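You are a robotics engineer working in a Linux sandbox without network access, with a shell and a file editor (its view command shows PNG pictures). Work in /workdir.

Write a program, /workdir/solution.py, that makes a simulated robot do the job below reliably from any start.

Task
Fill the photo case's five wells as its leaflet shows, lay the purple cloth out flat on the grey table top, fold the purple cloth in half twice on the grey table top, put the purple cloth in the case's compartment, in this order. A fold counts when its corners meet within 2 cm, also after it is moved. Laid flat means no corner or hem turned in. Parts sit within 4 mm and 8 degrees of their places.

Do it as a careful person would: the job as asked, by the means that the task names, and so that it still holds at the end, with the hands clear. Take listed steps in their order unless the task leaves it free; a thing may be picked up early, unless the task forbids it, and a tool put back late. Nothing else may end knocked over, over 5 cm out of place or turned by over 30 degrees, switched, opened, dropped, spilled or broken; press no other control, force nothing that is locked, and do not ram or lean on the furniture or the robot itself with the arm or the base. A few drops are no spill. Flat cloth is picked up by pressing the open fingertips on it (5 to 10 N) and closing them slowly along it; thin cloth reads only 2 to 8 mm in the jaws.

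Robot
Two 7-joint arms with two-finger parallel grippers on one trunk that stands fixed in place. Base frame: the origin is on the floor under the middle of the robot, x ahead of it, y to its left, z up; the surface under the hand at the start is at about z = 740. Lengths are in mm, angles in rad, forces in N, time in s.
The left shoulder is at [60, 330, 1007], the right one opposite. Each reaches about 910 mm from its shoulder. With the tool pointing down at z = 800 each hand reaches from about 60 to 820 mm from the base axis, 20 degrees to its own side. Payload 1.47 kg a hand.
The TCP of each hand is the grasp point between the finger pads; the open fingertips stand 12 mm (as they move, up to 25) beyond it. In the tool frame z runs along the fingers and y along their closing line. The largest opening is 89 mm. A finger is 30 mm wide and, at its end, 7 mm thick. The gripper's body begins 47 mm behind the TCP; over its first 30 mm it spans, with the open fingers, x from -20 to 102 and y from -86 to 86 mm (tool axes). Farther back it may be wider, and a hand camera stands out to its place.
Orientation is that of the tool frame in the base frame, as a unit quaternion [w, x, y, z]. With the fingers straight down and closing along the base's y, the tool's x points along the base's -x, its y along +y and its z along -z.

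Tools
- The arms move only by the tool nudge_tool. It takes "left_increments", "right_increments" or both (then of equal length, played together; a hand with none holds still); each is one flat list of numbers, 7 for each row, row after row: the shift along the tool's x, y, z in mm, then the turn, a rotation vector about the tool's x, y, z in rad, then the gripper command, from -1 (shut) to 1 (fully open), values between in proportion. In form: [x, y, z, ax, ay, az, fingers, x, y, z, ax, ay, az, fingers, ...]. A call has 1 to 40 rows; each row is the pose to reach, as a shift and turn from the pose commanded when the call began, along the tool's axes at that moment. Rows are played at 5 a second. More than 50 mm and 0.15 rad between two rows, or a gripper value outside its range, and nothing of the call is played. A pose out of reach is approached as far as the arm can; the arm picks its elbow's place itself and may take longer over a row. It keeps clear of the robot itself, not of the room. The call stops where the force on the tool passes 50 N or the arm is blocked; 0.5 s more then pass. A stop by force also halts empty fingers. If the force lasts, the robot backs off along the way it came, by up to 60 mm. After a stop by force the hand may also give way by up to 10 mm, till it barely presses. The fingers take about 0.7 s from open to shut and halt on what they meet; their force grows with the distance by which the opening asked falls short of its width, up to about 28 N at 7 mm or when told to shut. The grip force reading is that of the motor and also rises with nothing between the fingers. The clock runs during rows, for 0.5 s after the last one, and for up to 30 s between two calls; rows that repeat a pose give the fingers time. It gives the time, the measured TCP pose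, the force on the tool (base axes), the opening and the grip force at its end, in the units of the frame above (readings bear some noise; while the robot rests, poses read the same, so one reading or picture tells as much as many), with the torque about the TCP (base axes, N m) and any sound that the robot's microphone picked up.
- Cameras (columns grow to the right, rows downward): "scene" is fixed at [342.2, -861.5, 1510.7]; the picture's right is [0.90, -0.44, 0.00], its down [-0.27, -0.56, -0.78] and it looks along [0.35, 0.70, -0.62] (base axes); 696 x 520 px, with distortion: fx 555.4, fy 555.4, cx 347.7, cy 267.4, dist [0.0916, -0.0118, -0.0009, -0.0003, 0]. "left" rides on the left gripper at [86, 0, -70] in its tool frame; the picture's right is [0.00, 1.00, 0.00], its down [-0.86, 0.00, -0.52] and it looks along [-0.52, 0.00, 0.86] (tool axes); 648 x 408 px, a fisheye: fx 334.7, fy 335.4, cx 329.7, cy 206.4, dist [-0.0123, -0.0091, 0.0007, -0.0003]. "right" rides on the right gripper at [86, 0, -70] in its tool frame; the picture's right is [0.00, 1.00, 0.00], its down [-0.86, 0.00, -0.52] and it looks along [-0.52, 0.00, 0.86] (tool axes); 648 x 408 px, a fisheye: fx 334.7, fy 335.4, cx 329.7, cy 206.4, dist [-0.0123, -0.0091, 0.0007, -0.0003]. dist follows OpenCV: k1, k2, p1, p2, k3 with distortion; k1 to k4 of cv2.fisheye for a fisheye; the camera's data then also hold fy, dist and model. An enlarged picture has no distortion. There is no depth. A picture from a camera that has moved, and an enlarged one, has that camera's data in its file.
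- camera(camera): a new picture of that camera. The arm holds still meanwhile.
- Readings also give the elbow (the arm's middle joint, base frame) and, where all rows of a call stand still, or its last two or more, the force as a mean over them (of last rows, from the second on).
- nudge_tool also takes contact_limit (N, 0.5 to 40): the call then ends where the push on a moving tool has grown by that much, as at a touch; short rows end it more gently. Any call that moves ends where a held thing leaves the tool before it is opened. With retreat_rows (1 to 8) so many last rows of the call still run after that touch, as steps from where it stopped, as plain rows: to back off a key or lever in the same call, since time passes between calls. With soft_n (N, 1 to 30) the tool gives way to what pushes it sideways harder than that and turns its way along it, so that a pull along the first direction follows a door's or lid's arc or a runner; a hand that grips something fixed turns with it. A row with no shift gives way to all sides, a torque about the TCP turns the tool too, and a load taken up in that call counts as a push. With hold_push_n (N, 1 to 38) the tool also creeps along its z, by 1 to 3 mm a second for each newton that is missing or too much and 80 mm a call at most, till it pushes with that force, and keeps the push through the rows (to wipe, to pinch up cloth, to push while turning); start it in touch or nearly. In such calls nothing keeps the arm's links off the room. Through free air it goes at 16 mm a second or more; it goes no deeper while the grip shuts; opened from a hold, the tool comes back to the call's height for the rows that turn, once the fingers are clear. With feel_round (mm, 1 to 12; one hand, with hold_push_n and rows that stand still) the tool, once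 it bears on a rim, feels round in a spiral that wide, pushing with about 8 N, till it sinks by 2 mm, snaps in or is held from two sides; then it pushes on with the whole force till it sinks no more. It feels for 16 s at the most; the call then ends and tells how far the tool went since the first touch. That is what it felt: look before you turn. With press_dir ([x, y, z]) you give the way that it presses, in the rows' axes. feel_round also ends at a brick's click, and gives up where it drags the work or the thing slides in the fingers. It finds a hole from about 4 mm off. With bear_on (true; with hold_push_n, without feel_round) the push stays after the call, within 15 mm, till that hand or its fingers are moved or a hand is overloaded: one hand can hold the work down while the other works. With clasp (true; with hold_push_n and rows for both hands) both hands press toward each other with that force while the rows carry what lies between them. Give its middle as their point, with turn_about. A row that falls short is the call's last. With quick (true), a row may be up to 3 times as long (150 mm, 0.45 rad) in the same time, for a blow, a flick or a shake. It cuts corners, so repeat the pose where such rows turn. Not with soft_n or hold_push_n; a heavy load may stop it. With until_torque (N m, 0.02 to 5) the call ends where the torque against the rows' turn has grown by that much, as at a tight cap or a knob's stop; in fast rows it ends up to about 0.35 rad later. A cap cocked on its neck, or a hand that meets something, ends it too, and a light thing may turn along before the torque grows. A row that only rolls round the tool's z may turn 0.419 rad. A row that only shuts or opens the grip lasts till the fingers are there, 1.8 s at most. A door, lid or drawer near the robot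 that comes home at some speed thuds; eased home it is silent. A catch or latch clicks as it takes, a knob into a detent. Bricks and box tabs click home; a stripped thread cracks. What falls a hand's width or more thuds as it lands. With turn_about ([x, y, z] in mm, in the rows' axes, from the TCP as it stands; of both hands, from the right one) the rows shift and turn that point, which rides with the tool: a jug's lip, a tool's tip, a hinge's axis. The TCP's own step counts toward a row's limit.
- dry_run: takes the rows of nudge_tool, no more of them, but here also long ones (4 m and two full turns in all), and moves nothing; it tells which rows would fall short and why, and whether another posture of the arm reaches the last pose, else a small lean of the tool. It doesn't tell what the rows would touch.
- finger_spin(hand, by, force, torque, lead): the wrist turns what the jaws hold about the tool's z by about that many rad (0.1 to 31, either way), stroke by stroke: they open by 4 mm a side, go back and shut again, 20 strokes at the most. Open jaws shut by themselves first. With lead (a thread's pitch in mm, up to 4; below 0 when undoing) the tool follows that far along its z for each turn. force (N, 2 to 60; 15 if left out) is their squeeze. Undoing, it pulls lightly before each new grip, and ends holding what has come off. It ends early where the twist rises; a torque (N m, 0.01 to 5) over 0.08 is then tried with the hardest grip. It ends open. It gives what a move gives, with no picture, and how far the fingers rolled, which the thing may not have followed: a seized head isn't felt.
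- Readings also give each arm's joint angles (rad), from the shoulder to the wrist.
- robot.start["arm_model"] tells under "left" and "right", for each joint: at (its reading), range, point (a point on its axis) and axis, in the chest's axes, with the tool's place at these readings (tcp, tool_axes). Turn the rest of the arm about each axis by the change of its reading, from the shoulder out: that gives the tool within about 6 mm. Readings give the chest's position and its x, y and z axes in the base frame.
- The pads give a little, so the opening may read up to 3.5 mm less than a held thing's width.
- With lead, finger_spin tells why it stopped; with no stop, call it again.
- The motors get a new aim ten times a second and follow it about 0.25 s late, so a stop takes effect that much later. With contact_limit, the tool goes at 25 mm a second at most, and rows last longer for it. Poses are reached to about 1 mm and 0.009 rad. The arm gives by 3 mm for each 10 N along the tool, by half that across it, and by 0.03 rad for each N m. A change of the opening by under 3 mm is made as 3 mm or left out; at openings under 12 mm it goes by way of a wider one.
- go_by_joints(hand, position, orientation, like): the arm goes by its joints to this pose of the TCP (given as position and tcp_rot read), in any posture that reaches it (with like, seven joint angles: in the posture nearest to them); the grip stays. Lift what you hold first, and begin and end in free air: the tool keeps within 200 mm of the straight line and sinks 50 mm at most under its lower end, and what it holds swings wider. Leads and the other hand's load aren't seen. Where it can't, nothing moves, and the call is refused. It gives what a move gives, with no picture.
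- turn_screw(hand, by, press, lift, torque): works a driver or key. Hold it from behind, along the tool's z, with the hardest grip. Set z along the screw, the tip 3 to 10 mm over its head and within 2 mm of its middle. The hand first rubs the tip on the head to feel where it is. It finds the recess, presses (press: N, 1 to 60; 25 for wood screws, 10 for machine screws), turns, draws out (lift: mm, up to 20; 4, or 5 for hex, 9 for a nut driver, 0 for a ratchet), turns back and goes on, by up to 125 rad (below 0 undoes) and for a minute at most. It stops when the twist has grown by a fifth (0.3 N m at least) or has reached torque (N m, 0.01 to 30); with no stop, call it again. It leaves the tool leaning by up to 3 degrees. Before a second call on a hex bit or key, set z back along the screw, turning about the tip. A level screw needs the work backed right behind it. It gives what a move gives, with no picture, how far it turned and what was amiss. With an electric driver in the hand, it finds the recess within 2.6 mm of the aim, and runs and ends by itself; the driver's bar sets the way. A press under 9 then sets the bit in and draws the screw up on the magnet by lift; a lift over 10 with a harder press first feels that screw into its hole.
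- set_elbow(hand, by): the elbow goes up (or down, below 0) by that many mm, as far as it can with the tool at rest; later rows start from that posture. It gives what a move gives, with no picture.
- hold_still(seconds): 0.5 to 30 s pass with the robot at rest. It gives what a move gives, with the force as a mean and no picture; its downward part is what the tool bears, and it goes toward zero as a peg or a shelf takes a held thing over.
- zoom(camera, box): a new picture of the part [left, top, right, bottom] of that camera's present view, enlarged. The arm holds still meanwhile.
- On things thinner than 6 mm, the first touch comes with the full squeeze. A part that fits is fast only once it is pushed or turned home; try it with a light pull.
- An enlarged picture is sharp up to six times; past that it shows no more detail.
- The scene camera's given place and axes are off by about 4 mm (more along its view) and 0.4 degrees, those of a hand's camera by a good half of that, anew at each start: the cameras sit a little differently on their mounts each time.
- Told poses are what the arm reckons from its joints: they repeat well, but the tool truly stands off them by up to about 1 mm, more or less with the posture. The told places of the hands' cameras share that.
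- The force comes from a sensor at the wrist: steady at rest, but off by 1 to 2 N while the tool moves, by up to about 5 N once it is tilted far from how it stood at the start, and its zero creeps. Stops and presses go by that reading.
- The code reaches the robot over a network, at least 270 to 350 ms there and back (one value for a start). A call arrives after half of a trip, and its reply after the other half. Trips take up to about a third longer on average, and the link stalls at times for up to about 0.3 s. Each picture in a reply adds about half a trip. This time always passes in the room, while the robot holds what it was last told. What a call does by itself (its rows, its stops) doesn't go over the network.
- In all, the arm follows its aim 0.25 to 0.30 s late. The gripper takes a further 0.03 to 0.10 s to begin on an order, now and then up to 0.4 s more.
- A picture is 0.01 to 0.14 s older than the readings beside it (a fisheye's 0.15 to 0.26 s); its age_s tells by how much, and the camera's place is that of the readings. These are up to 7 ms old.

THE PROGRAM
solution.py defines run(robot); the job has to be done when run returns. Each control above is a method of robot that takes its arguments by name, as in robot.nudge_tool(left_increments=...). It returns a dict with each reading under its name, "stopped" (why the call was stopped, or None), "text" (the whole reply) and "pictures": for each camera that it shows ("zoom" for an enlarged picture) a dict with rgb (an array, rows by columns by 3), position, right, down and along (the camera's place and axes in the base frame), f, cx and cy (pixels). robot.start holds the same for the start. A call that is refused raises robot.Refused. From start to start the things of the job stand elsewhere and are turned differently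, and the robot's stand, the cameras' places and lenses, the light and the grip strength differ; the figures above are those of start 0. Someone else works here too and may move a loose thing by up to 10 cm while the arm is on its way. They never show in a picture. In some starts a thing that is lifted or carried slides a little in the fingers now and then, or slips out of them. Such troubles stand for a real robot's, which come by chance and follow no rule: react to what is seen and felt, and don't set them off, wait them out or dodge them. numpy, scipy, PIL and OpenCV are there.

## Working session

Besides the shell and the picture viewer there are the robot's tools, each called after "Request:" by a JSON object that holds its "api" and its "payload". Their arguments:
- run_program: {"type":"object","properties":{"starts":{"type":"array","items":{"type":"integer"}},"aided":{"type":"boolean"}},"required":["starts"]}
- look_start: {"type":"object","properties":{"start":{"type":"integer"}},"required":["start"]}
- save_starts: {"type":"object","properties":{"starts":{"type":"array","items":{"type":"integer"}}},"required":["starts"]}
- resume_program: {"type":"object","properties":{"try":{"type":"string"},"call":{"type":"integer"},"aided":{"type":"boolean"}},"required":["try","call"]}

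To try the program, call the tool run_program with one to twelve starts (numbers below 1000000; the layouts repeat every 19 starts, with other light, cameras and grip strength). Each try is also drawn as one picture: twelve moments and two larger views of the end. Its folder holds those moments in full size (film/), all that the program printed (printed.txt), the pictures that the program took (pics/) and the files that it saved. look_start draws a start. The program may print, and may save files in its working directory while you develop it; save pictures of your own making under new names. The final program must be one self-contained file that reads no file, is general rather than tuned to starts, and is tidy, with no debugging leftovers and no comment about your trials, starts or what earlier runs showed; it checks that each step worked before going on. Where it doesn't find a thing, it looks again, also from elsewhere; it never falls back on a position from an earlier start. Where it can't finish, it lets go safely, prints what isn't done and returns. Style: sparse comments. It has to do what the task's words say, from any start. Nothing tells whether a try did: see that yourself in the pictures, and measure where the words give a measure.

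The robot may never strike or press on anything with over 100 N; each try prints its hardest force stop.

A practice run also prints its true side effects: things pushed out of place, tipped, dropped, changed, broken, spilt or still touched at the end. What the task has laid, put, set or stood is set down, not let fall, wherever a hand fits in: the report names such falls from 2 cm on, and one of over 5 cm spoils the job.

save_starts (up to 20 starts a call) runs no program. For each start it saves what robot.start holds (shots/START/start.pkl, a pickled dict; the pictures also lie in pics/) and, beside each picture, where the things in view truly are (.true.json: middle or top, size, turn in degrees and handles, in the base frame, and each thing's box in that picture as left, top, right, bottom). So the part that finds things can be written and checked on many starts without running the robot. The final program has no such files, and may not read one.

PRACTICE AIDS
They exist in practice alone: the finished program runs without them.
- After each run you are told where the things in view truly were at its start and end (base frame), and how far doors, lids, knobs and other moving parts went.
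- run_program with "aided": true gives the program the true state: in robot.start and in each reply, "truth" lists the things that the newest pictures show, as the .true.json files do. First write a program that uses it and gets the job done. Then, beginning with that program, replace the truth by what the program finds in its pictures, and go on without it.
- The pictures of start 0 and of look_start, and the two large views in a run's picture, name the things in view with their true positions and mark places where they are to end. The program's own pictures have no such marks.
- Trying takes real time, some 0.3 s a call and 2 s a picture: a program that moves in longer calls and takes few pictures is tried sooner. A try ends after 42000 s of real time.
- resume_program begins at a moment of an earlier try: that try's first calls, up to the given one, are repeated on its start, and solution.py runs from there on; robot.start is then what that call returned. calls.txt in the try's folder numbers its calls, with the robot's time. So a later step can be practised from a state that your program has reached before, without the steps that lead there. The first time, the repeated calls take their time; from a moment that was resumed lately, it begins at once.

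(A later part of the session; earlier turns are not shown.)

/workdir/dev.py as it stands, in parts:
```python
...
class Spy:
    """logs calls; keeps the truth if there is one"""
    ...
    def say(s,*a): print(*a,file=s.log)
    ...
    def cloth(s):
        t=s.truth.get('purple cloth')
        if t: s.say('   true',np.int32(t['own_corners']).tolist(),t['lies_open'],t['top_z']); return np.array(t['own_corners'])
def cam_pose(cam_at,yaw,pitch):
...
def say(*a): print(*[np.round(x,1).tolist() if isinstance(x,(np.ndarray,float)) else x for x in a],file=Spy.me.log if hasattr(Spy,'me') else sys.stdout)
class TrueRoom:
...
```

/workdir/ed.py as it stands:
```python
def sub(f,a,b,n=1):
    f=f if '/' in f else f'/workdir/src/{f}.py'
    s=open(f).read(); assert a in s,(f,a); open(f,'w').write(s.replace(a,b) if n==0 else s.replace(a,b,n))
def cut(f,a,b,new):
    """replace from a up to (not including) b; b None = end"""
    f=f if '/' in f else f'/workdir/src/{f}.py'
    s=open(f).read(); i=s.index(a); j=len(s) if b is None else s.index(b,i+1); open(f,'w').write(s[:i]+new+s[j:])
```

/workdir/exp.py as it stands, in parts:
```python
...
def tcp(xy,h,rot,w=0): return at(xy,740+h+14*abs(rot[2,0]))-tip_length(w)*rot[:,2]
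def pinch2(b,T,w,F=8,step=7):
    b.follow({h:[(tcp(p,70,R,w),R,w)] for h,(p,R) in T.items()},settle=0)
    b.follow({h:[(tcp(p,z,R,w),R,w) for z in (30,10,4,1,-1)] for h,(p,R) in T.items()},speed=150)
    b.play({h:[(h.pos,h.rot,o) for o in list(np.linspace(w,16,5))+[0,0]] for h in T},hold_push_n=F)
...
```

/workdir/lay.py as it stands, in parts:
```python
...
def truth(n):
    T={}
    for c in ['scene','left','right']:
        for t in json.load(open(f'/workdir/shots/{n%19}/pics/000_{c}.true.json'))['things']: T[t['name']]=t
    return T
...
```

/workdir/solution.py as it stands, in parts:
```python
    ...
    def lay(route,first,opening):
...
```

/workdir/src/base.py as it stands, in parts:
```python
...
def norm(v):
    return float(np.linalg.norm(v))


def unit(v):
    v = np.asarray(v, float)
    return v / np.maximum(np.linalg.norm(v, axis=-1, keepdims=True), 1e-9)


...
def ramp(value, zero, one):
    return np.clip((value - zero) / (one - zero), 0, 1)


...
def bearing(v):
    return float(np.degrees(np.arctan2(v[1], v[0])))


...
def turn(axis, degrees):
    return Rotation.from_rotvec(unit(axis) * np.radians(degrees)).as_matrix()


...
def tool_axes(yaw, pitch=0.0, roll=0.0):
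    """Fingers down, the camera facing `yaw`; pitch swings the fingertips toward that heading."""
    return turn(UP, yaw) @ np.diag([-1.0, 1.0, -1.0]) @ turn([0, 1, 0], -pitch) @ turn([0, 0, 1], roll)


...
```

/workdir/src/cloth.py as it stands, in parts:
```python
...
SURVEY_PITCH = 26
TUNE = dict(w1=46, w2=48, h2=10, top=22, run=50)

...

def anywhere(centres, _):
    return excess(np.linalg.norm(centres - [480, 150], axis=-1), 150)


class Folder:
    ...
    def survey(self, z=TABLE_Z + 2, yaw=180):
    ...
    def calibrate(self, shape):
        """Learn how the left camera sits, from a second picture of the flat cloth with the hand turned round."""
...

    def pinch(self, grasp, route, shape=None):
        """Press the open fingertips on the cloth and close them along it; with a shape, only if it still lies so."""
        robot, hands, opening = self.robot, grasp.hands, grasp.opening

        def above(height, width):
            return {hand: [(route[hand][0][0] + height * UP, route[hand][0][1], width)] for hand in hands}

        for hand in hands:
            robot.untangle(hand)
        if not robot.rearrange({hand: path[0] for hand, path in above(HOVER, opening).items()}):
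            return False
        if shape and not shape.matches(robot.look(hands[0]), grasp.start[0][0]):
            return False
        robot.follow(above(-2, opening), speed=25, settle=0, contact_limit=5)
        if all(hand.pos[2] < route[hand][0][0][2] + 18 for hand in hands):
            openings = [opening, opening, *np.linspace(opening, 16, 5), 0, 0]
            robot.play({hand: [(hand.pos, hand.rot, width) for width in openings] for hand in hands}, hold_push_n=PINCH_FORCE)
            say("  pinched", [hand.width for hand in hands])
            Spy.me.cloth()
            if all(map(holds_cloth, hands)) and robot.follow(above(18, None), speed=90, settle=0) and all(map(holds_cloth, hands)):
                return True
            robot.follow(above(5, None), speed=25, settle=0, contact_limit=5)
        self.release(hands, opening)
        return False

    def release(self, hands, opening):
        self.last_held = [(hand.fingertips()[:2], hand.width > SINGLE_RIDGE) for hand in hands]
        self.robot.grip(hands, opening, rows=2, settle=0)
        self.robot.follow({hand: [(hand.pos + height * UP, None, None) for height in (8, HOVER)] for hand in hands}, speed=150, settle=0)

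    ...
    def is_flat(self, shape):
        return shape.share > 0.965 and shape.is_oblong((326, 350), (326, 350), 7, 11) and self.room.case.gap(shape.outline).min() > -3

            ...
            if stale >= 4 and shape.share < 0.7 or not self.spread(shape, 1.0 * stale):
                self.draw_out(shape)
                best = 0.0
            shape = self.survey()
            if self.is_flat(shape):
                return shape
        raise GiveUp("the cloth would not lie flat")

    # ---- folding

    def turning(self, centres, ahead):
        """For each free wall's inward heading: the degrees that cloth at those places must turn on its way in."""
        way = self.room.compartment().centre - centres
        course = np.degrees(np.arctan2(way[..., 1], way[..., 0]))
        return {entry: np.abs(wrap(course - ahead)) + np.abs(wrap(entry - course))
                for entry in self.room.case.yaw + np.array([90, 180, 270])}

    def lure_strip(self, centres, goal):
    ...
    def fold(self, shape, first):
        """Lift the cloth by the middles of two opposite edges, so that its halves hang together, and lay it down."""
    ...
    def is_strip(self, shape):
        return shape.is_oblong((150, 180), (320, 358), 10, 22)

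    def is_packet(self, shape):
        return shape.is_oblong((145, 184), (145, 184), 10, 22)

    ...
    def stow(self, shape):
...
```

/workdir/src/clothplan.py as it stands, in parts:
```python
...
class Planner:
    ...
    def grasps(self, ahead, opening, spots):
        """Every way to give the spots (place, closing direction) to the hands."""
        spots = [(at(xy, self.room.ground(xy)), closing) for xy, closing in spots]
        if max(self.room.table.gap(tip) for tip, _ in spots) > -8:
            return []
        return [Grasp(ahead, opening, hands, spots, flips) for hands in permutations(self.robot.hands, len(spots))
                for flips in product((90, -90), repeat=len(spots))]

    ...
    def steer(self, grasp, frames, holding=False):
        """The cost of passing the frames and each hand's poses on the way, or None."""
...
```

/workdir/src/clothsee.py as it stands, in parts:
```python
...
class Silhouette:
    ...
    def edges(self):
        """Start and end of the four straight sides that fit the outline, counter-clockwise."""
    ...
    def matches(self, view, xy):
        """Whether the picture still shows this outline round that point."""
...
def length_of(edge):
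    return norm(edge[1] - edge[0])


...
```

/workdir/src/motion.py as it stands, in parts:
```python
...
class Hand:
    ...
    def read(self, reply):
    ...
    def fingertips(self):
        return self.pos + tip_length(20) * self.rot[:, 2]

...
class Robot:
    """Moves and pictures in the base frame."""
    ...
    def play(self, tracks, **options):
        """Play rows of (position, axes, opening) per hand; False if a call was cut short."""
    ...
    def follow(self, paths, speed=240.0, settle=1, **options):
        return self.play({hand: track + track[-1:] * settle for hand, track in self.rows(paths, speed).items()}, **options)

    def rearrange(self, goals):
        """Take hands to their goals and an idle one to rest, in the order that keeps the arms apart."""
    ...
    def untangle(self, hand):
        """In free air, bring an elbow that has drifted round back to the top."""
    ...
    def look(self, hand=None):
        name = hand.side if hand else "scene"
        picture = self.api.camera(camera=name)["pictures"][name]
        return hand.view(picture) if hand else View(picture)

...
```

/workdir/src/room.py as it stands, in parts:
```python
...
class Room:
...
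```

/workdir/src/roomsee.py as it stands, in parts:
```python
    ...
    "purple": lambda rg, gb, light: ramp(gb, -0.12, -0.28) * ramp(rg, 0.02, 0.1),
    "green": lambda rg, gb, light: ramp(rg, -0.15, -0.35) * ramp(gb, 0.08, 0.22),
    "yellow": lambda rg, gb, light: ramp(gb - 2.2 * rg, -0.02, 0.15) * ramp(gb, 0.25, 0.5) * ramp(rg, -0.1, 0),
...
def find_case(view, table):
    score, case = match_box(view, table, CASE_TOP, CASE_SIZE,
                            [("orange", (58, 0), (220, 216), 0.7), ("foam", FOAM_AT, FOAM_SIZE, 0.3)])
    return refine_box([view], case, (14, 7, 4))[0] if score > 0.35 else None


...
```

```bash
cd /workdir && grep -v "^\[" runs/030_start13/log.txt | cut -c1-220; grep "^\[" runs/030_start13/log.txt | sed 's/ q\[[^]]*\]//g' | cut -c1-200 | tail -20
```

```text
   true [[631, 298, 741], [304, 370, 741], [212, 44, 741], [542, -26, 741]] 0.97 748.0
survey [424.2, 172.1] 98.8 [([544.0, -25.0], 0.0), ([631.0, 297.0], 0.0), ([311.0, 376.0], 0.2), ([217.0, 45.0], 0.0)] [339, 331, 337, 343]
   true [[631, 298, 741], [304, 370, 741], [212, 44, 741], [542, -26, 741]] 0.97 748.0
  way 0.0 [('r', [383.0, 30.0], -106), ('l', [467.0, 314.0], -106)] -196 -> [410.0, 135.0] 180 [[0, 0, 0, 0, 0, 0, 0], [0, 0, 0, 0, 0, 0, 0]]
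  match 0 823
  pinched [2.0, 2.0]
   true [[618, 304, 741], [325, 368, 741], [229, 39, 741], [523, -24, 741]] 0.88 757.0
h 60
   true [[595, 304, 741], [343, 360, 741], [249, 35, 741], [500, -21, 741]] 0.75 817.0
h 120
   true [[533, 321, 741], [412, 338, 741], [319, 15, 741], [431, -3, 741]] 0.34 877.0
h 172
   true [[485, 335, 758], [475, 322, 761], [366, -2, 760], [384, 12, 759]] 0.09 928.0
h 220
   true [[488, 334, 808], [475, 322, 811], [370, -3, 809], [388, 12, 807]] 0.09 977.0
   true [[489, 334, 808], [475, 322, 811], [370, -3, 809], [388, 12, 807]] 0.09 976.0
wiggled
   true [[490, 333, 807], [477, 322, 811], [369, -3, 809], [388, 11, 807]] 0.09 976.0
span 292.3
   true [[488, 334, 808], [475, 322, 811], [371, -3, 809], [388, 11, 807]] 0.09 976.0
span 298.5
   true [[490, 333, 807], [476, 322, 810], [370, -3, 809], [388, 11, 807]] 0.09 976.0
span 300.0
   true [[490, 333, 807], [474, 323, 810], [371, -3, 809], [388, 11, 807]] 0.09 976.0
span 303.6
   true [[489, 333, 807], [474, 323, 810], [375, -4, 809], [388, 11, 806]] 0.08 976.0
  w [2.0, 2.0]
   true [[587, 312, 741], [579, 298, 741], [580, -46, 742], [581, -28, 742]] 0.45 792.0
survey [484.2, 134.3] 50.4 [([563.0, -44.0], 0.0), ([565.0, 310.0], 0.0), ([395.0, 302.0], 0.0), ([398.0, -33.0], 0.1)] [336, 164, 352, 172]
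   true [[564, 312, 741], [561, 297, 741], [561, -46, 742], [563, -29, 742]] 0.5 757.0
  oblong [163.8, 171.9, 336.4, 352.1] 3.0 5.0 -6.0
[7] {right: 9, left: 9, hold_push_n: 8.0} real=19.9/47 t=112.8 L[468.7,313.3,766.4] F[-1.1,0.0,8.2] w2.0 R[383.7,31.1,765.7] F[-1.1,0.6,7.0] w2.0
[8] {right: 1, left: 1} real=7.7/55 t=114.0 L[464.9,313.6,777.6] F[0.1,-0.1,-0.1] w2.0 R[381.8,28.1,777.1] F[-0.2,0.5,0.0] w2.0
[9] {right: 3, left: 3} real=9.1/64 t=115.4 L[465.2,313.7,825.0] F[0.1,-0.3,-0.3] w2.0 R[382.5,27.5,825.4] F[-0.2,0.1,-0.2] w2.0
[10] {right: 3, left: 3} real=8.8/73 t=116.8 L[465.7,313.2,885.6] F[0.1,-0.1,-0.3] w2.0 R[382.4,27.5,885.3] F[-0.1,0.2,-0.4] w2.0
[11] {right: 3, left: 3} real=8.9/82 t=118.3 L[465.6,312.9,936.2] F[0.1,-0.1,-0.2] w2.0 R[382.4,27.1,936.5] F[-0.2,0.5,-0.4] w2.0
[12] {right: 3, left: 3} real=8.3/90 t=119.7 L[465.4,313.2,985.9] F[0.1,-0.1,-0.5] w2.0 R[382.3,27.2,985.1] F[-0.3,0.4,-0.3] w2.0
[13] hold_still {seconds: 2} real=17.4/107 t=122.5
[14] camera {camera: scene} real=2.9/110
[15] {right: 10, left: 10} real=17.6/128 t=125.8 L[465.6,312.9,985.4] F[-0.1,-0.2,-0.4] w2.0 R[382.1,27.0,984.7] F[-0.3,0.3,-0.2] w2.0
[16] {right: 4, left: 4} real=9.4/137 t=127.4 L[465.4,310.3,985.3] F[-0.1,-0.2,-0.2] w2.0 R[382.3,30.1,985.1] F[-0.3,0.1,-0.4] w2.0
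[17] {right: 4, left: 4} real=9.5/147 t=129.0 L[466.3,313.3,985.5] F[-0.2,-0.2,0.0] w2.0 R[382.5,26.8,984.7] F[-0.4,0.3,-0.4] w2.0
[18] {right: 4, left: 4} real=8.9/156 t=130.6 L[465.4,314.3,985.3] F[-0.1,-0.3,0.0] w2.0 R[382.4,26.0,984.6] F[-0.3,0.4,-0.2] w2.0
[19] {right: 4, left: 4} real=8.8/164 t=132.2 L[465.6,315.6,985.2] F[-0.1,-0.3,-0.2] w2.0 R[381.9,23.8,984.8] F[-0.2,0.5,-0.1] w2.0
[20] {right: 19, left: 19} real=29.1/194 t=136.8 L[445.6,281.8,801.5] F[0.1,-0.1,0.0] w2.0 R[446.3,-10.7,800.9] F[-0.2,0.3,-0.2] w2.0
[21] {right: 11, left: 11, contact_limit: 6} real=24.4/218 t=139.9 L[410.8,282.0,768.4] F[0.2,-0.1,0.3] w2.0 R[409.5,-12.1,768.8] F[-0.1,0.2,0.4] w2.0
[22] {right: 2, left: 2} real=9.9/228 t=141.5 L[410.8,282.1,768.4] F[0.0,-0.1,-0.1] w30.0 R[409.5,-12.2,768.8] F[-0.2,0.2,0.0] w30.0
[23] {right: 4, left: 4} real=5.6/233 t=143.2 L[409.9,282.2,838.6] F[0.0,-0.1,-0.4] w30.0 R[409.9,-12.2,839.7] F[-0.2,0.4,-0.2] w30.0
[24] {left: 13, right: 13} real=4.4/238 t=146.8 L[437.1,134.5,1139.2] F[0.7,0.5,0.0] w88.5 R[390.3,-289.5,1027.7] F[-0.3,0.2,-0.3] w30.0
[25] camera {camera: left} real=1.4/239
[26] zoom {camera: left, box: [199.0, 52.0, 461.0, 314.0]} real=1.6/241
```

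```bash
cd /workdir && for r in 020 022 023; do echo == $r; grep -v "^\[[0-9]*\] [a-z{]" runs/${r}_start8/log.txt | cut -c1-160 | uniq | head -12; done; python3 surveys.py '030*' 600; python3 - <<'EOF'
exec(open('/workdir/lay.py').read().split("if _"+"_name")[0])
print(truth(13)['purple cloth'])
EOF
```

```text
== 020
VARIANT dict(w=60,a=25,b=20,roll=6,F=8,seq=[[60,52,44],[36,28],[20,13,0,0]])
z 3.9 gf 2.6 [-0.22, 0.13, 0.05]
   cloth {'centre': [416.0, 149.0, 742.0], 'top_z': 760.0, 'own_corners': [[334.0, -19.0, 743.0], [326.0, 312.0, 741.0], [340.0, 316.0, 760.0], [339.0, -18.0, 7
z 3.0 gf 2.5 [-0.18, 0.08, 0.04]
   cloth {'centre': [416.0, 150.0, 742.0], 'top_z': 760.0, 'own_corners': [[334.0, -10.0, 743.0], [326.0, 312.0, 741.0], [339.0, 316.0, 760.0], [339.0, -10.0, 7
z 2.2 gf 3.5 [-0.01, 0.03, -0.01]
   cloth {'centre': [414.0, 150.0, 742.0], 'top_z': 759.0, 'own_corners': [[337.0, 4.0, 740.0], [326.0, 312.0, 741.0], [338.0, 316.0, 759.0], [339.0, 5.0, 745.0
   cloth {'centre': [412.0, 151.0, 747.0], 'top_z': 816.0, 'own_corners': [[331.0, -9.0, 742.0], [326.0, 312.0, 741.0], [339.0, 316.0, 760.0], [338.0, 24.0, 801
== 022
VARIANT dict(w=60,a=25,b=20,a1=66,pl=20,pr=5,h1=9,wipe=80)
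gf [19.9, 19.8]
gf again [20.1, 19.6]
   cloth {'centre': [425.0, 129.0, 743.0], 'top_z': 768.0, 'own_corners': [[343.0, 4.0, 750.0], [347.0, 293.0, 741.0], [360.0, 297.0, 760.0], [339.0, 1.0, 746.0
   cloth {'centre': [423.0, 189.0, 780.0], 'top_z': 874.0, 'own_corners': [[341.0, 165.0, 843.0], [347.0, 294.0, 741.0], [360.0, 297.0, 760.0], [332.0, 164.0, 8
   cloth {'centre': [423.0, 221.0, 746.0], 'top_z': 773.0, 'own_corners': [[346.0, 231.0, 744.0], [348.0, 296.0, 741.0], [350.0, 298.0, 748.0], [331.0, 240.0, 7
   cloth {'centre': [423.0, 230.0, 744.0], 'top_z': 775.0, 'own_corners': [[343.0, 253.0, 760.0], [348.0, 297.0, 741.0], [350.0, 299.0, 741.0], [331.0, 324.0, 7
   cloth {'centre': [423.0, 233.0, 743.0], 'top_z': 758.0, 'own_corners': [[340.0, 313.0, 748.0], [348.0, 298.0, 741.0], [350.0, 299.0, 741.0], [330.0, 324.0, 7
== 023
VARIANT dict(w=46,b=22,off=0)
   cloth {'centre': [492.0, 153.0, 742.0], 'top_z': 753.0, 'own_corners': [[324.0, -17.0, 745.0], [312.0, 305.0, 741.0], [651.0, 328.0, 741.0], [664.0, -9.0, 74
   cloth {'centre': [493.0, 154.0, 742.0], 'top_z': 763.0, 'own_corners': [[347.0, -24.0, 742.0], [333.0, 315.0, 741.0], [634.0, 329.0, 741.0], [647.0, -10.0, 7
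   cloth {'centre': [335.0, 149.0, 830.0], 'top_z': 925.0, 'own_corners': [[339.0, -23.0, 750.0], [326.0, 311.0, 757.0], [325.0, 316.0, 757.0], [340.0, -16.0, 7
   cloth {'centre': [465.0, 154.0, 742.0], 'top_z': 760.0, 'own_corners': [[390.0, -22.0, 744.0], [384.0, 305.0, 741.0], [387.0, 321.0, 741.0], [397.0, -18.0, 7
   cloth {'centre': [466.0, 154.0, 742.0], 'top_z': 757.0, 'own_corners': [[389.0, -22.0, 744.0], [384.0, 305.0, 741.0], [387.0, 321.0, 741.0], [397.0, -18.0, 7
{'name': 'purple cloth', 'centre': [389.0, 92.0, 757.0], 'corners': [[320.0, -31.0, 770.0], [437.0, -11.0, 746.0], [453.0, 201.0, 746.0], [396.0, 225.0, 741.0]], 'top_z': 801.0, 'own_corners': [[389.0, 211.0, 741.0], [443.0, 95.0, 741.0], [311.0, -6.0, 789.0], [334.0, 15.0, 753.0]], 'lies_open': 0.22, 'box': [468, 22, 620, 166]}
```

View /workdir/v/a.png

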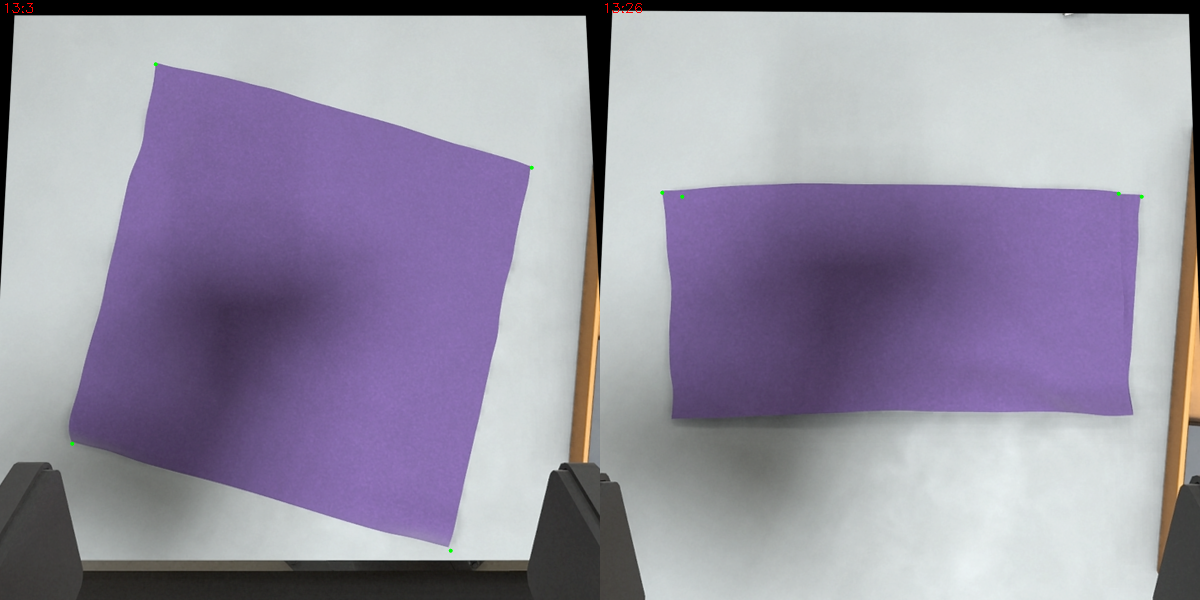

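```bash
cd /workdir && cat > /tmp/a.py <<'EOF'
import glob,re,numpy as np,pickle
def rep(name,C,o):
    s=np.linalg.norm(C-np.roll(C,-1,0),axis=1); d=np.linalg.norm(C[0]-C[2]),np.linalg.norm(C[1]-C[3])
    if s.min()>300 and min(d)>420: print(name,o,C[:,2].max(),s.round(),np.round(d))
for d in sorted(glob.glob('runs/*')):
    if d[5:8] not in ('005','006','007','028','029'): continue
    last=None
    for l in open(d+'/log.txt'):
        m=re.match(r'\s+true (\[\[.*\]\]) ([\d.]+) ([\d.]+)',l) or re.search(r"own_corners': (\[\[.*?\]\]), 'lies_open': ([\d.]+)",l)
        if m and m[1]!=last:
            last=m[1]; rep(d[5:],np.array(eval(m[1]),float),m[2])
EOF
python3 /tmp/a.py | head -70
```

```text
007_start8 0.95 745.0 [322. 340. 337. 340.] [475. 472.]
029_start1 0.98 742.0 [340. 340. 335. 338.] [484. 473.]
029_start10 0.98 741.0 [336. 343. 336. 339.] [487. 471.]
029_start13 0.06 1063.0 [308. 346. 311. 325.] [471. 441.]
029_start13 0.97 741.0 [335. 339. 337. 336.] [490. 462.]
029_start2 0.91 742.0 [325. 342. 335. 326.] [473. 466.]
029_start2 0.9 747.0 [338. 322. 308. 341.] [463. 463.]
029_start2 0.9 748.0 [331. 332. 334. 317.] [470. 459.]
029_start5 0.9 741.0 [324. 314. 318. 331.] [458. 452.]
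029_start6 0.08 1071.0 [312. 318. 306. 318.] [458. 428.]
029_start6 0.93 752.0 [325. 315. 329. 332.] [472. 448.]
```

```bash
cd /workdir && cat > solution.py <<'EOF'
exec(open('/workdir/exp.py').read())
import traceback
def run(api):
    x=Spy(api); b=Robot(x); room=Room(b); T=TrueRoom(x)
    room.table,room.case=T.table,T.case; room.check_case=lambda v:0
    C=x.cloth()[:,:2]; room.cloth=C.mean(0); f=Folder(b,room); L,R=b.hands
    def lay(route,first,opening):
        hands=list(route)
        b.follow({k:[(at(k.pos,740+25+172),None,None)] for k in hands},speed=150); say('hang'); x.cloth()
        Folder.lay(f,route,first,opening)
    f.lay=lay
    try:
        p1=C[1]+20*unit(C[0]-C[1])+18*unit(C[2]-C[1])+[5,3]; p3=C[3]+20*unit(C[2]-C[3])+18*unit(C[0]-C[3])
        pinch2(b,{L:(p1,tool_axes(168)),R:(p3,tool_axes(168))},50)
        d=unit(L.pos-R.pos)
        b.follow({h:[(h.pos+30*UP,None,None)] for h in b.hands}); x.cloth()
        b.follow({L:[(L.pos+40*d,None,None)],R:[(R.pos-40*d,None,None)]},speed=12,settle=0,contact_limit=3); x.cloth()
        b.follow({L:[(L.pos-3*d-12*UP,None,None)],R:[(R.pos+3*d-12*UP,None,None)]},speed=25); x.cloth()
        f.release(b.hands,50)
        s=f.survey(); f.fold(s,True); s=f.survey(745); f.is_strip(s)
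    except Exception: say(traceback.format_exc())
EOF
```

```text
(no output)
```

Request:
{"api": "resume_program", "payload": {"try": "029_start13", "call": 32, "aided": true}}

```text
start 13: the program ran to its end; ended at 163 s after 24 calls; force stops 0; side effects: none; picture: runs/031_start13/film.png
truly, at the start (base frame, mm): orange photo case middle [437.0, -180.0, 753.0], turned -95.0 degrees; puck light middle [522.0, -393.0, 765.0], turned -111.0 degrees; macro lens middle [273.0, -375.0, 768.0], turned -90.0 degrees; ball head middle [337.0, -375.0, 777.0], turned -90.0 degrees; putty pot middle [448.0, -403.0, 767.0], turned -139.0 degrees; lens spray middle [362.0, -307.0, 762.0], turned -140.0 degrees; purple cloth middle [389.0, 92.0, 757.0], its own corners [[389.0, 211.0, 741.0], [443.0, 95.0, 741.0], [311.0, -6.0, 789.0], [334.0, 15.0, 753.0]], 22% lying open; grey table top top [599.0, -10.0, 740.0], turned 90.0 degrees; case's compartment top [493.0, -184.0, 745.0], turned -95.0 degrees; narrow plywood board middle [405.0, -375.0, 744.0], turned -90.0 degrees
truly, at the end (base frame, mm): orange photo case middle [437.0, -180.0, 753.0], turned -95.0 degrees; puck light middle [522.0, -393.0, 765.0], turned -111.0 degrees; macro lens middle [273.0, -375.0, 768.0], turned -90.0 degrees; ball head middle [337.0, -375.0, 777.0], turned -90.0 degrees; putty pot middle [448.0, -403.0, 767.0], turned -139.0 degrees; lens spray middle [362.0, -307.0, 762.0], turned -140.0 degrees; purple cloth middle [486.0, 134.0, 742.0], its own corners [[409.0, 300.0, 741.0], [409.0, 307.0, 754.0], [406.0, -33.0, 741.0], [412.0, -43.0, 743.0]], 50% lying open; grey table top top [599.0, -10.0, 740.0], turned 90.0 degrees; case's compartment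 top [493.0, -184.0, 745.0], turned -95.0 degrees; narrow plywood board middle [405.0, -375.0, 744.0], turned -90.0 degrees; cross coupler middle [545.0, -535.0, 753.0], turned -45.0 degrees; nylon spacer middle [640.0, -530.0, 758.0], turned -90.0 degrees
```

```bash
cd /workdir && d=$(ls -d runs/* | tail -1); echo $d; grep -v "^\[" $d/log.txt | cut -c1-220; grep "contact_limit: 3" $d/log.txt | sed 's/ q\[[^]]*\]//g' | cut -c1-260
```

```text
runs/031_start13
   true [[631, 298, 741], [304, 370, 741], [212, 44, 741], [542, -26, 741]] 0.97 748.0
   true [[630, 289, 741], [312, 354, 786], [213, 62, 741], [544, -8, 765]] 0.93 786.0
   true [[606, 275, 741], [302, 373, 786], [239, 75, 741], [554, -26, 765]] 0.81 786.0
   true [[607, 275, 741], [303, 371, 774], [239, 74, 741], [553, -24, 753]] 0.82 774.0
survey [434.1, 154.8] 89.0 [([557.0, -51.0], 0.0), ([622.0, 263.0], 0.0), ([331.0, 384.0], 1.3), ([239.0, 58.0], 0.0)] [331, 321, 304, 325]
   true [[623, 263, 741], [337, 373, 754], [235, 56, 741], [550, -56, 741]] 0.88 755.0
  way 0.0 [('r', [402.0, 19.0], 77), ('l', [466.0, 287.0], 77)] -13 -> [560.0, 135.0] 0 [[0, 0, 0, 0, 0, 0, 0], [0, 0, 0, 0, 0, 0, 0]]
  match 0 933
  pinched [2.0, 2.5]
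   true [[617, 271, 741], [340, 362, 755], [251, 37, 741], [532, -58, 741]] 0.84 757.0
hang
   true [[476, 311, 757], [458, 322, 766], [385, -10, 763], [423, -6, 760]] 0.11 928.0
  w [2.0, 2.0]
   true [[390, 303, 741], [387, 310, 754], [378, -30, 741], [389, -39, 742]] 0.45 792.0
survey [488.2, 134.9] 49.3 [([573.0, -30.0], 0.7), ([574.0, 304.0], 0.0), ([405.0, 309.0], 0.1), ([410.0, -42.0], 0.1)] [349, 169, 335, 163]
   true [[409, 300, 741], [409, 307, 754], [406, -33, 741], [412, -43, 743]] 0.5 757.0
  oblong [162.7, 168.9, 334.7, 349.4] 4.0 6.0 -11.5907
[5] {left: 17, right: 17, contact_limit: 3} real=17.3/96 t=116.5 L[314.0,370.1,793.2] F[1.3,-2.4,-0.2] w2.0 R[537.5,-22.0,791.0] F[-1.2,2.8,-0.1] w2.0 !! ["stopped in row 12 (right hand): the force on the tool changed by as much as was asked; the commanded pos
```

```bash
cd /workdir && cat > solution.py <<'EOF'
exec(open('/workdir/exp.py').read())
import traceback
def run(api):
    x=Spy(api); b=Robot(x); room=Room(b); T=TrueRoom(x)
    room.table,room.case=T.table,T.case; room.check_case=lambda v:0
    C=x.cloth()[:,:2]; room.cloth=C.mean(0); f=Folder(b,room); L,R=b.hands
    def rep(n):
        C=np.array(x.truth['purple cloth']['own_corners'])-(L.fingertips()+R.fingertips())/2; u=unit(L.fingertips()-R.fingertips()); a=unit(np.cross(u,UP)); w=np.cross(a,u)
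        say(n,'lat',(C@u).round(),'fwd',(C@a).round(),'down',(C@w).round(),L.width,R.width)
    def lay(route,first,opening):
        hands=list(route)
        b.follow({k:[(at(k.pos,740+25+280),None,None)] for k in hands},speed=150); rep('hang')
        b.play({k:[(k.pos+s*UP,k.rot,0) for s in (-60,0,-60,0,0,0)] for k in hands},quick=True); rep('snap')
        side=unit(L.pos-R.pos)
        b.play({k:[(k.pos+s*side,k.rot,0) for s in (50,50,-50,-50,35,35,-25,-25,12,12,0,0,0)] for k in hands},quick=True); rep('shake')
        mid=(L.pos+R.pos)/2; P={k:(k.pos,k.rot) for k in hands}; a=np.cross(side,UP)
        for t in (15,0,30,0,-20,0):
            Q=turn(a,t); b.follow({k:[(mid+Q@(p-mid),Q@r,None)] for k,(p,r) in P.items()},speed=150,settle=2); rep(f'tilt{t}')
        Folder.lay(f,route,first,opening)
    f.lay=lay
    try:
        s=f.survey(); f.fold(s,True); x.cloth()
    except Exception: say(traceback.format_exc())
EOF
```

```text
(no output)
```

Request:
{"api": "resume_program", "payload": {"try": "029_start13", "call": 32, "aided": true}}

```text
start 13: the program ran to its end; ended at 144 s after 21 calls; force stops 0; side effects: none; picture: runs/032_start13/film.png
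truly, at the start (base frame, mm): orange photo case middle [437.0, -180.0, 753.0], turned -95.0 degrees; puck light middle [522.0, -393.0, 765.0], turned -111.0 degrees; macro lens middle [273.0, -375.0, 768.0], turned -90.0 degrees; ball head middle [337.0, -375.0, 777.0], turned -90.0 degrees; putty pot middle [448.0, -403.0, 767.0], turned -139.0 degrees; lens spray middle [362.0, -307.0, 762.0], turned -140.0 degrees; purple cloth middle [389.0, 92.0, 757.0], its own corners [[389.0, 211.0, 741.0], [443.0, 95.0, 741.0], [311.0, -6.0, 789.0], [334.0, 15.0, 753.0]], 22% lying open; grey table top top [599.0, -10.0, 740.0], turned 90.0 degrees; case's compartment top [493.0, -184.0, 745.0], turned -95.0 degrees; narrow plywood board middle [405.0, -375.0, 744.0], turned -90.0 degrees
truly, at the end (base frame, mm): orange photo case middle [437.0, -180.0, 753.0], turned -95.0 degrees; puck light middle [522.0, -393.0, 765.0], turned -111.0 degrees; macro lens middle [273.0, -375.0, 768.0], turned -90.0 degrees; ball head middle [337.0, -375.0, 777.0], turned -90.0 degrees; putty pot middle [448.0, -403.0, 767.0], turned -139.0 degrees; lens spray middle [362.0, -307.0, 762.0], turned -140.0 degrees; purple cloth middle [485.0, 133.0, 742.0], its own corners [[411.0, 313.0, 741.0], [406.0, 296.0, 741.0], [407.0, -46.0, 741.0], [410.0, -30.0, 741.0]], 50% lying open; grey table top top [599.0, -10.0, 740.0], turned 90.0 degrees; case's compartment top [493.0, -184.0, 745.0], turned -95.0 degrees; photo kit leaflet middle [835.0, -172.0, 873.0], turned -77.0 degrees; narrow plywood board middle [405.0, -375.0, 744.0], turned -90.0 degrees
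```

```bash
cd /workdir && d=$(ls -d runs/* | tail -1); echo $d; grep -v "^\[" $d/log.txt | cut -c1-220; grep '!!' $d/log.txt | sed 's/ q\[[^]]*\]//g' | cut -c1-300
```

```text
runs/032_start13
   true [[631, 298, 741], [304, 370, 741], [212, 44, 741], [542, -26, 741]] 0.97 748.0
survey [424.0, 172.0] 98.9 [([544.0, -25.0], 0.0), ([631.0, 297.0], 0.0), ([310.0, 375.0], 0.1), ([217.0, 45.0], 0.0)] [339, 331, 337, 344]
   true [[631, 298, 741], [304, 370, 741], [212, 44, 741], [542, -26, 741]] 0.97 748.0
  way 0.0 [('r', [382.0, 30.0], 73), ('l', [467.0, 314.0], 73)] -17 -> [560.0, 135.0] 0 [[0, 0, 0, 0, 0, 0, 0], [0, 0, 0, 0, 0, 0, 0]]
  match 0 876
  pinched [2.0, 2.0]
   true [[617, 305, 741], [324, 368, 741], [229, 38, 741], [523, -24, 741]] 0.88 758.0
hang lat [176.0, 160.0, -182.0, -162.0] fwd [18.0, 9.0, 4.0, 13.0] down [-152.0, -149.0, -150.0, -153.0] 2.0 2.0
snap lat [175.0, 160.0, -181.0, -162.0] fwd [19.0, 7.0, -6.0, 16.0] down [-152.0, -149.0, -150.0, -152.0] 2.0 2.0
shake lat [174.0, 160.0, -182.0, -162.0] fwd [20.0, 6.0, 3.0, 13.0] down [-152.0, -149.0, -150.0, -153.0] 2.0 2.0
tilt15 lat [173.0, 159.0, -182.0, -164.0] fwd [23.0, 8.0, 3.0, 11.0] down [-152.0, -149.0, -149.0, -153.0] 2.0 2.0
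tilt0 lat [175.0, 161.0, -182.0, -163.0] fwd [19.0, 5.0, 2.0, 11.0] down [-152.0, -149.0, -150.0, -153.0] 2.0 2.0
tilt30 lat [169.0, 157.0, -183.0, -166.0] fwd [30.0, 9.0, 4.0, 8.0] down [-150.0, -149.0, -149.0, -152.0] 2.0 2.0
tilt0 lat [174.0, 160.0, -181.0, -162.0] fwd [21.0, 7.0, 3.0, 10.0] down [-152.0, -149.0, -150.0, -153.0] 2.0 2.0
tilt-20 lat [176.0, 162.0, -181.0, -160.0] fwd [17.0, 6.0, -3.0, 16.0] down [-152.0, -149.0, -150.0, -153.0] 2.0 2.0
tilt0 lat [175.0, 161.0, -182.0, -163.0] fwd [18.0, 7.0, 1.0, 11.0] down [-152.0, -149.0, -149.0, -153.0] 2.0 2.0
  w [2.0, 2.0]
   true [[391, 313, 741], [387, 296, 741], [385, -46, 741], [392, -31, 741]] 0.45 792.0
   true [[411, 313, 741], [406, 296, 741], [407, -46, 741], [410, -30, 741]] 0.5 755.0
[6] {right: 15, left: 15, contact_limit: 5} real=8.0/22 t=109.0 L[467.4,314.0,765.1] F[0.0,-0.4,0.3] w45.5 R[383.5,29.5,764.7] F[-0.5,0.2,0.5] w45.2 !! ["stopped in row 15 (left hand): the force on the tool changed by as much as was asked; the commanded pose now lies on the row's line, as far along 
```

```bash
cd /workdir && cat > solution.py <<'EOF'
exec(open('/workdir/exp.py').read())
import traceback
def run(api):
    x=Spy(api); b=Robot(x); room=Room(b); T=TrueRoom(x)
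    room.table,room.case=T.table,T.case; room.check_case=lambda v:0
    C=x.cloth()[:,:2]; room.cloth=C.mean(0); f=Folder(b,room); L,R=b.hands
    def rep(n):
        t=x.truth['purple cloth']; C=np.array(t['own_corners'])
        say(n,'diag',norm(C[0]-C[2]),norm(C[1]-C[3]),np.linalg.norm(C-np.roll(C,-1,0),axis=1).round(),t['lies_open'],t['top_z'],'span',norm(L.pos-R.pos),L.force,R.force); return C[:,:2]
    try:
        for i,steps in enumerate(((6,),(6,),(5,5),(5,5,5))):
            d=unit(C[1]-C[3]); Q=tool_axes(bearing(d)+90); P={L:(C[1]-45*d,1),R:(C[3]+45*d,-1)}
            b.rearrange({h:(tcp(p,15 if i else 50,Q),Q,20) for h,(p,s) in P.items()})
            b.follow({h:[(tcp(p,-3,Q),Q,20)] for h,(p,s) in P.items()},speed=25,settle=0,contact_limit=5)
            for st in steps:
                b.play({h:[(h.pos+s*at(d,0)*st*k,h.rot,20) for k in (0,0,.33,.67,1,1,1)] for h,(p,s) in P.items()},hold_push_n=8); rep(f'slid {st}')
            b.follow({h:[(h.pos+15*UP,None,None)] for h in P},speed=100); C=rep('lifted')
        s=f.survey(); f.fold(s,True); x.cloth()
    except Exception: say(traceback.format_exc())
EOF
```

```text
(no output)
```

Request:
{"api": "resume_program", "payload": {"try": "029_start13", "call": 32, "aided": true}}

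```text
start 13: the program ran to its end; ended at 164 s after 31 calls; force stops 0; side effects: none; picture: runs/033_start13/film.png
truly, at the start (base frame, mm): orange photo case middle [437.0, -180.0, 753.0], turned -95.0 degrees; puck light middle [522.0, -393.0, 765.0], turned -111.0 degrees; macro lens middle [273.0, -375.0, 768.0], turned -90.0 degrees; ball head middle [337.0, -375.0, 777.0], turned -90.0 degrees; putty pot middle [448.0, -403.0, 767.0], turned -139.0 degrees; lens spray middle [362.0, -307.0, 762.0], turned -140.0 degrees; purple cloth middle [389.0, 92.0, 757.0], its own corners [[389.0, 211.0, 741.0], [443.0, 95.0, 741.0], [311.0, -6.0, 789.0], [334.0, 15.0, 753.0]], 22% lying open; grey table top top [599.0, -10.0, 740.0], turned 90.0 degrees; case's compartment top [493.0, -184.0, 745.0], turned -95.0 degrees; narrow plywood board middle [405.0, -375.0, 744.0], turned -90.0 degrees
truly, at the end (base frame, mm): orange photo case middle [437.0, -180.0, 753.0], turned -95.0 degrees; puck light middle [522.0, -393.0, 765.0], turned -111.0 degrees; macro lens middle [273.0, -375.0, 768.0], turned -90.0 degrees; ball head middle [337.0, -375.0, 777.0], turned -90.0 degrees; putty pot middle [448.0, -403.0, 767.0], turned -139.0 degrees; lens spray middle [362.0, -307.0, 762.0], turned -140.0 degrees; purple cloth middle [486.0, 134.0, 742.0], its own corners [[409.0, 303.0, 741.0], [407.0, 310.0, 741.0], [407.0, -35.0, 741.0], [413.0, -41.0, 741.0]], 50% lying open; grey table top top [599.0, -10.0, 740.0], turned 90.0 degrees; case's compartment top [493.0, -184.0, 745.0], turned -95.0 degrees; photo kit leaflet middle [835.0, -172.0, 873.0], turned -77.0 degrees; narrow plywood board middle [405.0, -375.0, 744.0], turned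 -90.0 degrees
```

```bash
cd /workdir && d=$(ls -d runs/* | tail -1); echo $d; grep -v "^\[" $d/log.txt | cut -c1-220; grep -v "^\[" runs/029_start13/log.txt | grep "true\|span\|way" | head -8 | cut -c1-130;  grep "contact_limit: 3" runs/029_start13/log.txt | sed 's/ q\[[^]]*\]//g' | cut -c1-170
```

```text
runs/033_start13
   true [[631, 298, 741], [304, 370, 741], [212, 44, 741], [542, -26, 741]] 0.97 748.0
slid 6 diag 488.1 469.7 [339.0, 341.0, 339.0, 336.0] 1.0 748.0 span 380.8 [1.3, -0.7, 4.8] [-1.1, 1.8, 7.2]
lifted diag 488.1 469.1 [338.0, 340.0, 337.0, 339.0] 1.0 748.0 span 383.6 [0.1, -0.2, -0.4] [-0.3, 0.3, -0.2]
slid 6 diag 488.9 473.2 [339.0, 341.0, 341.0, 340.0] 1.0 748.0 span 387.9 [-2.7, -1.8, 17.3] [-1.8, 1.3, 8.4]
lifted diag 488.9 473.0 [339.0, 340.0, 339.0, 343.0] 1.0 748.0 span 392.3 [0.2, -0.3, -0.1] [-0.2, 0.0, -0.1]
slid 5 diag 490.3 477.1 [340.0, 343.0, 342.0, 343.0] 1.0 747.0 span 389.7 [1.0, -0.8, 5.7] [-1.9, 1.5, 9.1]
slid 5 diag 482.8 487.9 [342.0, 343.0, 342.0, 346.0] 1.0 746.0 span 399.7 [1.2, -1.3, 5.9] [-1.4, 2.0, 6.8]
lifted diag 482.1 482.6 [337.0, 341.0, 341.0, 344.0] 1.0 747.0 span 403.5 [0.2, -0.1, -0.1] [-0.3, 0.0, -0.3]
slid 5 diag 482.6 486.7 [340.0, 344.0, 342.0, 345.0] 1.0 746.0 span 399.5 [1.2, -0.9, 5.2] [-2.0, 1.3, 9.0]
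slid 5 diag 474.5 496.7 [342.0, 344.0, 342.0, 346.0] 1.0 747.0 span 409.3 [0.7, -1.8, 7.6] [-1.2, 2.4, 6.8]
slid 5 diag 461.0 503.4 [340.0, 341.0, 340.0, 343.0] 1.0 747.0 span 418.9 [1.8, -0.9, 6.0] [-2.6, 2.4, 8.9]
lifted diag 459.8 483.9 [330.0, 335.0, 331.0, 339.0] 0.9 748.0 span 422.7 [0.0, -0.1, -0.3] [-0.4, 0.3, -0.1]
survey [434.3, 159.4] 94.8 [([557.0, -51.0], 0.0), ([628.0, 280.0], 0.0), ([312.0, 376.0], 0.5), ([239.0, 44.0], 0.0)] [331, 334, 327, 328]
   true [[629, 280, 741], [311, 369, 741], [235, 43, 741], [553, -50, 741]] 0.93 748.0
  way 0.0 [('r', [405.0, 19.0], 78), ('l', [463.0, 298.0], 78)] -12 -> [560.0, 135.0] 0 [[0, 0, 0, 0, 0, 0, 0], [0, 0, 0, 0, 0, 0, 0]]
  match 0 893
  pinched [2.0, 2.0]
   true [[616, 291, 741], [328, 365, 741], [252, 29, 741], [541, -46, 741]] 0.87 757.0
  w [2.0, 2.0]
   true [[387, 303, 741], [386, 312, 741], [382, -34, 741], [392, -38, 741]] 0.45 791.0
   true [[409, 303, 741], [407, 310, 741], [407, -35, 741], [413, -41, 741]] 0.5 757.0
   true [[389, 211, 741], [443, 95, 741], [311, -6, 789], [334, 15, 753]] 0.22 801.0
  way 20.7 [('r', [417.0, 4.0], -72), ('l', [431.0, 173.0], -41)] -5 -> [635.0, 115.0] 345 [[0, 0, 0, 0, 0, 0, 0], [0, 10, 10, 10,
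  span 262.6 [2.0, 2.5]
   true [[350, 386, 1038], [286, 344, 948], [199, 44, 925], [238, 143, 951]] 0.15 1085.0
  way 0.1 [('r', [237.0, 83.0], 255), ('l', [306.0, 341.0], 255)] 345 -> [650.0, 110.0] 345 [[0, 0, 0, 0, 0], [10, 10, 10, 10, 0]]
   true [[712, 316, 741], [608, 285, 741], [467, -26, 741], [523, 65, 741]] 0.46 779.0
  way 11.2 [('l', [611.0, 257.0], 233), ('r', [492.0, -8.0], 256)] -204 -> [290.0, 195.0] 165 [[0, 0, 10, 10, 10, 0, 0], [0, 0, 10
  span 303.2 [2.0, 2.0]
[11] {right: 38, left: 38, contact_limit: 3} real=43.9/231 t=39.3 L[310.2,342.0,1089.7] F[-0.3,-2.3,-0.2] w2.5 R[236.7,83.3,1087.4] F[0.3,2.1,-0.1] w2.0 !! ["stopped in r
[25] {left: 23, right: 23, contact_limit: 3} real=18.3/528 t=81.8 L[688.8,246.9,1085.0] F[-0.3,-2.0,0.0] w2.0 R[607.8,-49.5,1086.6] F[0.4,2.1,-0.3] w2.0 !! ["stopped in r
```

```bash
cd /workdir && cat > /tmp/e3.py <<'EOF'
exec(open('/workdir/ed.py').read())
cut('cloth','    def pinch(self','    def release','''    def touch(self, grasp, route, shape):
        """Set the fingertips on the cloth at the route's start; with a shape, only if it still lies so."""
        robot = self.robot
        for hand in route:
            robot.untangle(hand)
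        if not robot.rearrange({hand: path[0] for hand, path in above(route, HOVER, grasp.opening).items()}):
            return False
        if shape and not shape.matches(robot.look(grasp.hands[0]), grasp.start[0][0]):
            return False
        robot.follow(above(route, -2), speed=25, settle=0, contact_limit=5)
        if all(hand.pos[2] < route[hand][0][0][2] + 18 for hand in route):
            return True
        self.release(grasp.hands, grasp.opening)
        return False

    def pinch(self, grasp, route, shape=None):
        """Press the open fingertips on the cloth, close them along it and try the hold."""
        robot, opening = self.robot, grasp.opening
        if self.touch(grasp, route, shape):
            openings = [opening, opening, *np.linspace(opening, 16, 5), 0, 0]
            robot.play({hand: [(hand.pos, hand.rot, width) for width in openings] for hand in route}, hold_push_n=PINCH_FORCE)
            say("  pinched", [hand.width for hand in route])
            Spy.me.cloth()
            if all(map(holds_cloth, route)) and robot.follow(above(route, 18), speed=90) and all(map(holds_cloth, route)):
                return True
            robot.follow(above(route, 5), speed=25, settle=0, contact_limit=5)
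            self.release(grasp.hands, opening)
        return False

''')
sub('cloth','def anywhere(','''def above(route, height, opening=None):
    return {hand: [(poses[0][0] + height * UP, poses[0][1], opening)] for hand, poses in route.items()}


def anywhere(''')
sub('cloth','''    # ---- folding
''','''    def square_up(self, shape):
        """Where the weave is askew, stroke the cloth outward along its shorter diagonal; True if that was tried."""
        short, long = sorted((shape.edges[::2, 0], shape.edges[1::2, 0]), key=length_of)
        along = unit(short[1] - short[0])
        say("  diagonals", length_of(short), length_of(long))
        ways = [(*steered, grasp) for closing in (bearing(along), bearing(along) + 90)
                for grasp in self.planner.grasps(bearing(along) - 90, 20, [(short[0] + 45 * along, closing), (short[1] - 45 * along, closing)])
                if (steered := self.planner.steer(grasp, [grasp.start]))]
        if length_of(long) - length_of(short) < 7 or not ways:
            return False
        _, route, grasp = min(ways, key=lambda way: way[0])
        if self.touch(grasp, route, shape):
            stroke = at(along, 0) * (TUNE["diag"] - length_of(short)) / 2
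            self.robot.play({hand: [(hand.pos + side * share * stroke, hand.rot, 20) for share in ramp(np.arange(10), 1, 8)]
                             for hand, side in zip(grasp.hands, grasp.sides)}, hold_push_n=PINCH_FORCE)
            Spy.me.cloth()
            self.release(grasp.hands, 20)
        return True

    # ---- folding
''')
sub('cloth','top=22, run=50','diag=498')
sub('./dev.py','''t['lies_open'],t['top_z']); return np.array(t['own_corners'])''','''t['lies_open'],t['top_z'],'d',[round(norm(np.subtract(t['own_corners'][i],t['own_corners'][j]))) for i,j in ((0,1),(1,2),(2,3),(3,0),(0,2),(1,3))]); return np.array(t['own_corners'])''')
sub('roomsee','''    "green":''','''    "lined": lambda *tone: np.maximum(COLOURS["orange"](*tone), 0.65 * COLOURS["purple"](*tone)),
    "green":''')
sub('roomsee','[("orange", (58, 0)','[("lined", (58, 0)')
EOF
python3 /tmp/e3.py; cat > v/fold_dev.py <<'EOF'
exec(open('/workdir/exp.py').read())
import traceback
def run(api):
    x=Spy(api); b=Robot(x); room=Room(b); T=TrueRoom(x)
    room.table,room.case=T.table,T.case
    C=x.cloth()[:,:2]; room.cloth=C.mean(0); f=Folder(b,room); L,R=b.hands
    try:
        s=f.calibrate(f.survey())
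        if f.square_up(s): s=f.survey(); say(f.is_flat(s))
        say('PHASE fold1'); f.fold(s,True); s=f.survey(745)
        if not f.is_strip(s): return
        say('PHASE fold2'); f.fold(s,False); s=f.survey(749)
        if not f.is_packet(s): return
        say('PHASE stow'); f.stow(s); s=f.survey(754); f.is_packet(s)
    except Exception: say(traceback.format_exc())
EOF
cp v/fold_dev.py solution.py; cat > ll <<'EOF'
#!/bin/bash
cd /workdir; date
for d in $(ls -d runs/* | tail -${1:-1}); do echo "== $d"; grep -v "^\[" $d/log.txt | grep -v "match\|^  w \|room" | sed 's/\.0\b//g; s/, /,/g; s/\[\[[0-9]*,[0-9]*,[0-9]*,[0-9]*,.*//' | uniq | cut -c1-200; grep '!!' $d/log.txt | grep -v "as was asked" | sed 's/ q\[[^]]*\]//g' | cut -c1-330; grep -c "set_elbow\|go_by" $d/log.txt; done
EOF
chmod +x ll
```

```text
(no output)
```

Request:
{"api": "resume_program", "payload": {"try": "029_start13", "call": 32, "aided": true}}

```text
start 13: the program ran to its end; ended at 245 s after 57 calls; force stops 0; side effects: none; picture: runs/034_start13/film.png
truly, at the start (base frame, mm): orange photo case middle [437.0, -180.0, 753.0], turned -95.0 degrees; puck light middle [522.0, -393.0, 765.0], turned -111.0 degrees; macro lens middle [273.0, -375.0, 768.0], turned -90.0 degrees; ball head middle [337.0, -375.0, 777.0], turned -90.0 degrees; putty pot middle [448.0, -403.0, 767.0], turned -139.0 degrees; lens spray middle [362.0, -307.0, 762.0], turned -140.0 degrees; purple cloth middle [389.0, 92.0, 757.0], its own corners [[389.0, 211.0, 741.0], [443.0, 95.0, 741.0], [311.0, -6.0, 789.0], [334.0, 15.0, 753.0]], 22% lying open; grey table top top [599.0, -10.0, 740.0], turned 90.0 degrees; case's compartment top [493.0, -184.0, 745.0], turned -95.0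 degrees; narrow plywood board middle [405.0, -375.0, 744.0], turned -90.0 degrees
truly, at the end (base frame, mm): orange photo case middle [437.0, -180.0, 753.0], turned -95.0 degrees; puck light middle [522.0, -393.0, 765.0], turned -111.0 degrees; macro lens middle [273.0, -375.0, 768.0], turned -90.0 degrees; ball head middle [337.0, -375.0, 777.0], turned -90.0 degrees; putty pot middle [448.0, -403.0, 767.0], turned -139.0 degrees; lens spray middle [362.0, -307.0, 762.0], turned -140.0 degrees; purple cloth middle [483.0, -180.0, 748.0], its own corners [[414.0, -82.0, 747.0], [403.0, -111.0, 746.0], [407.0, -92.0, 746.0], [420.0, -87.0, 746.0]], 26% lying open; grey table top top [599.0, -10.0, 740.0], turned 90.0 degrees; case's compartment top [493.0, -184.0, 745.0], turned -95.0 degrees; narrow plywood board middle [405.0, -375.0, 744.0], turned -90.0 degrees
```

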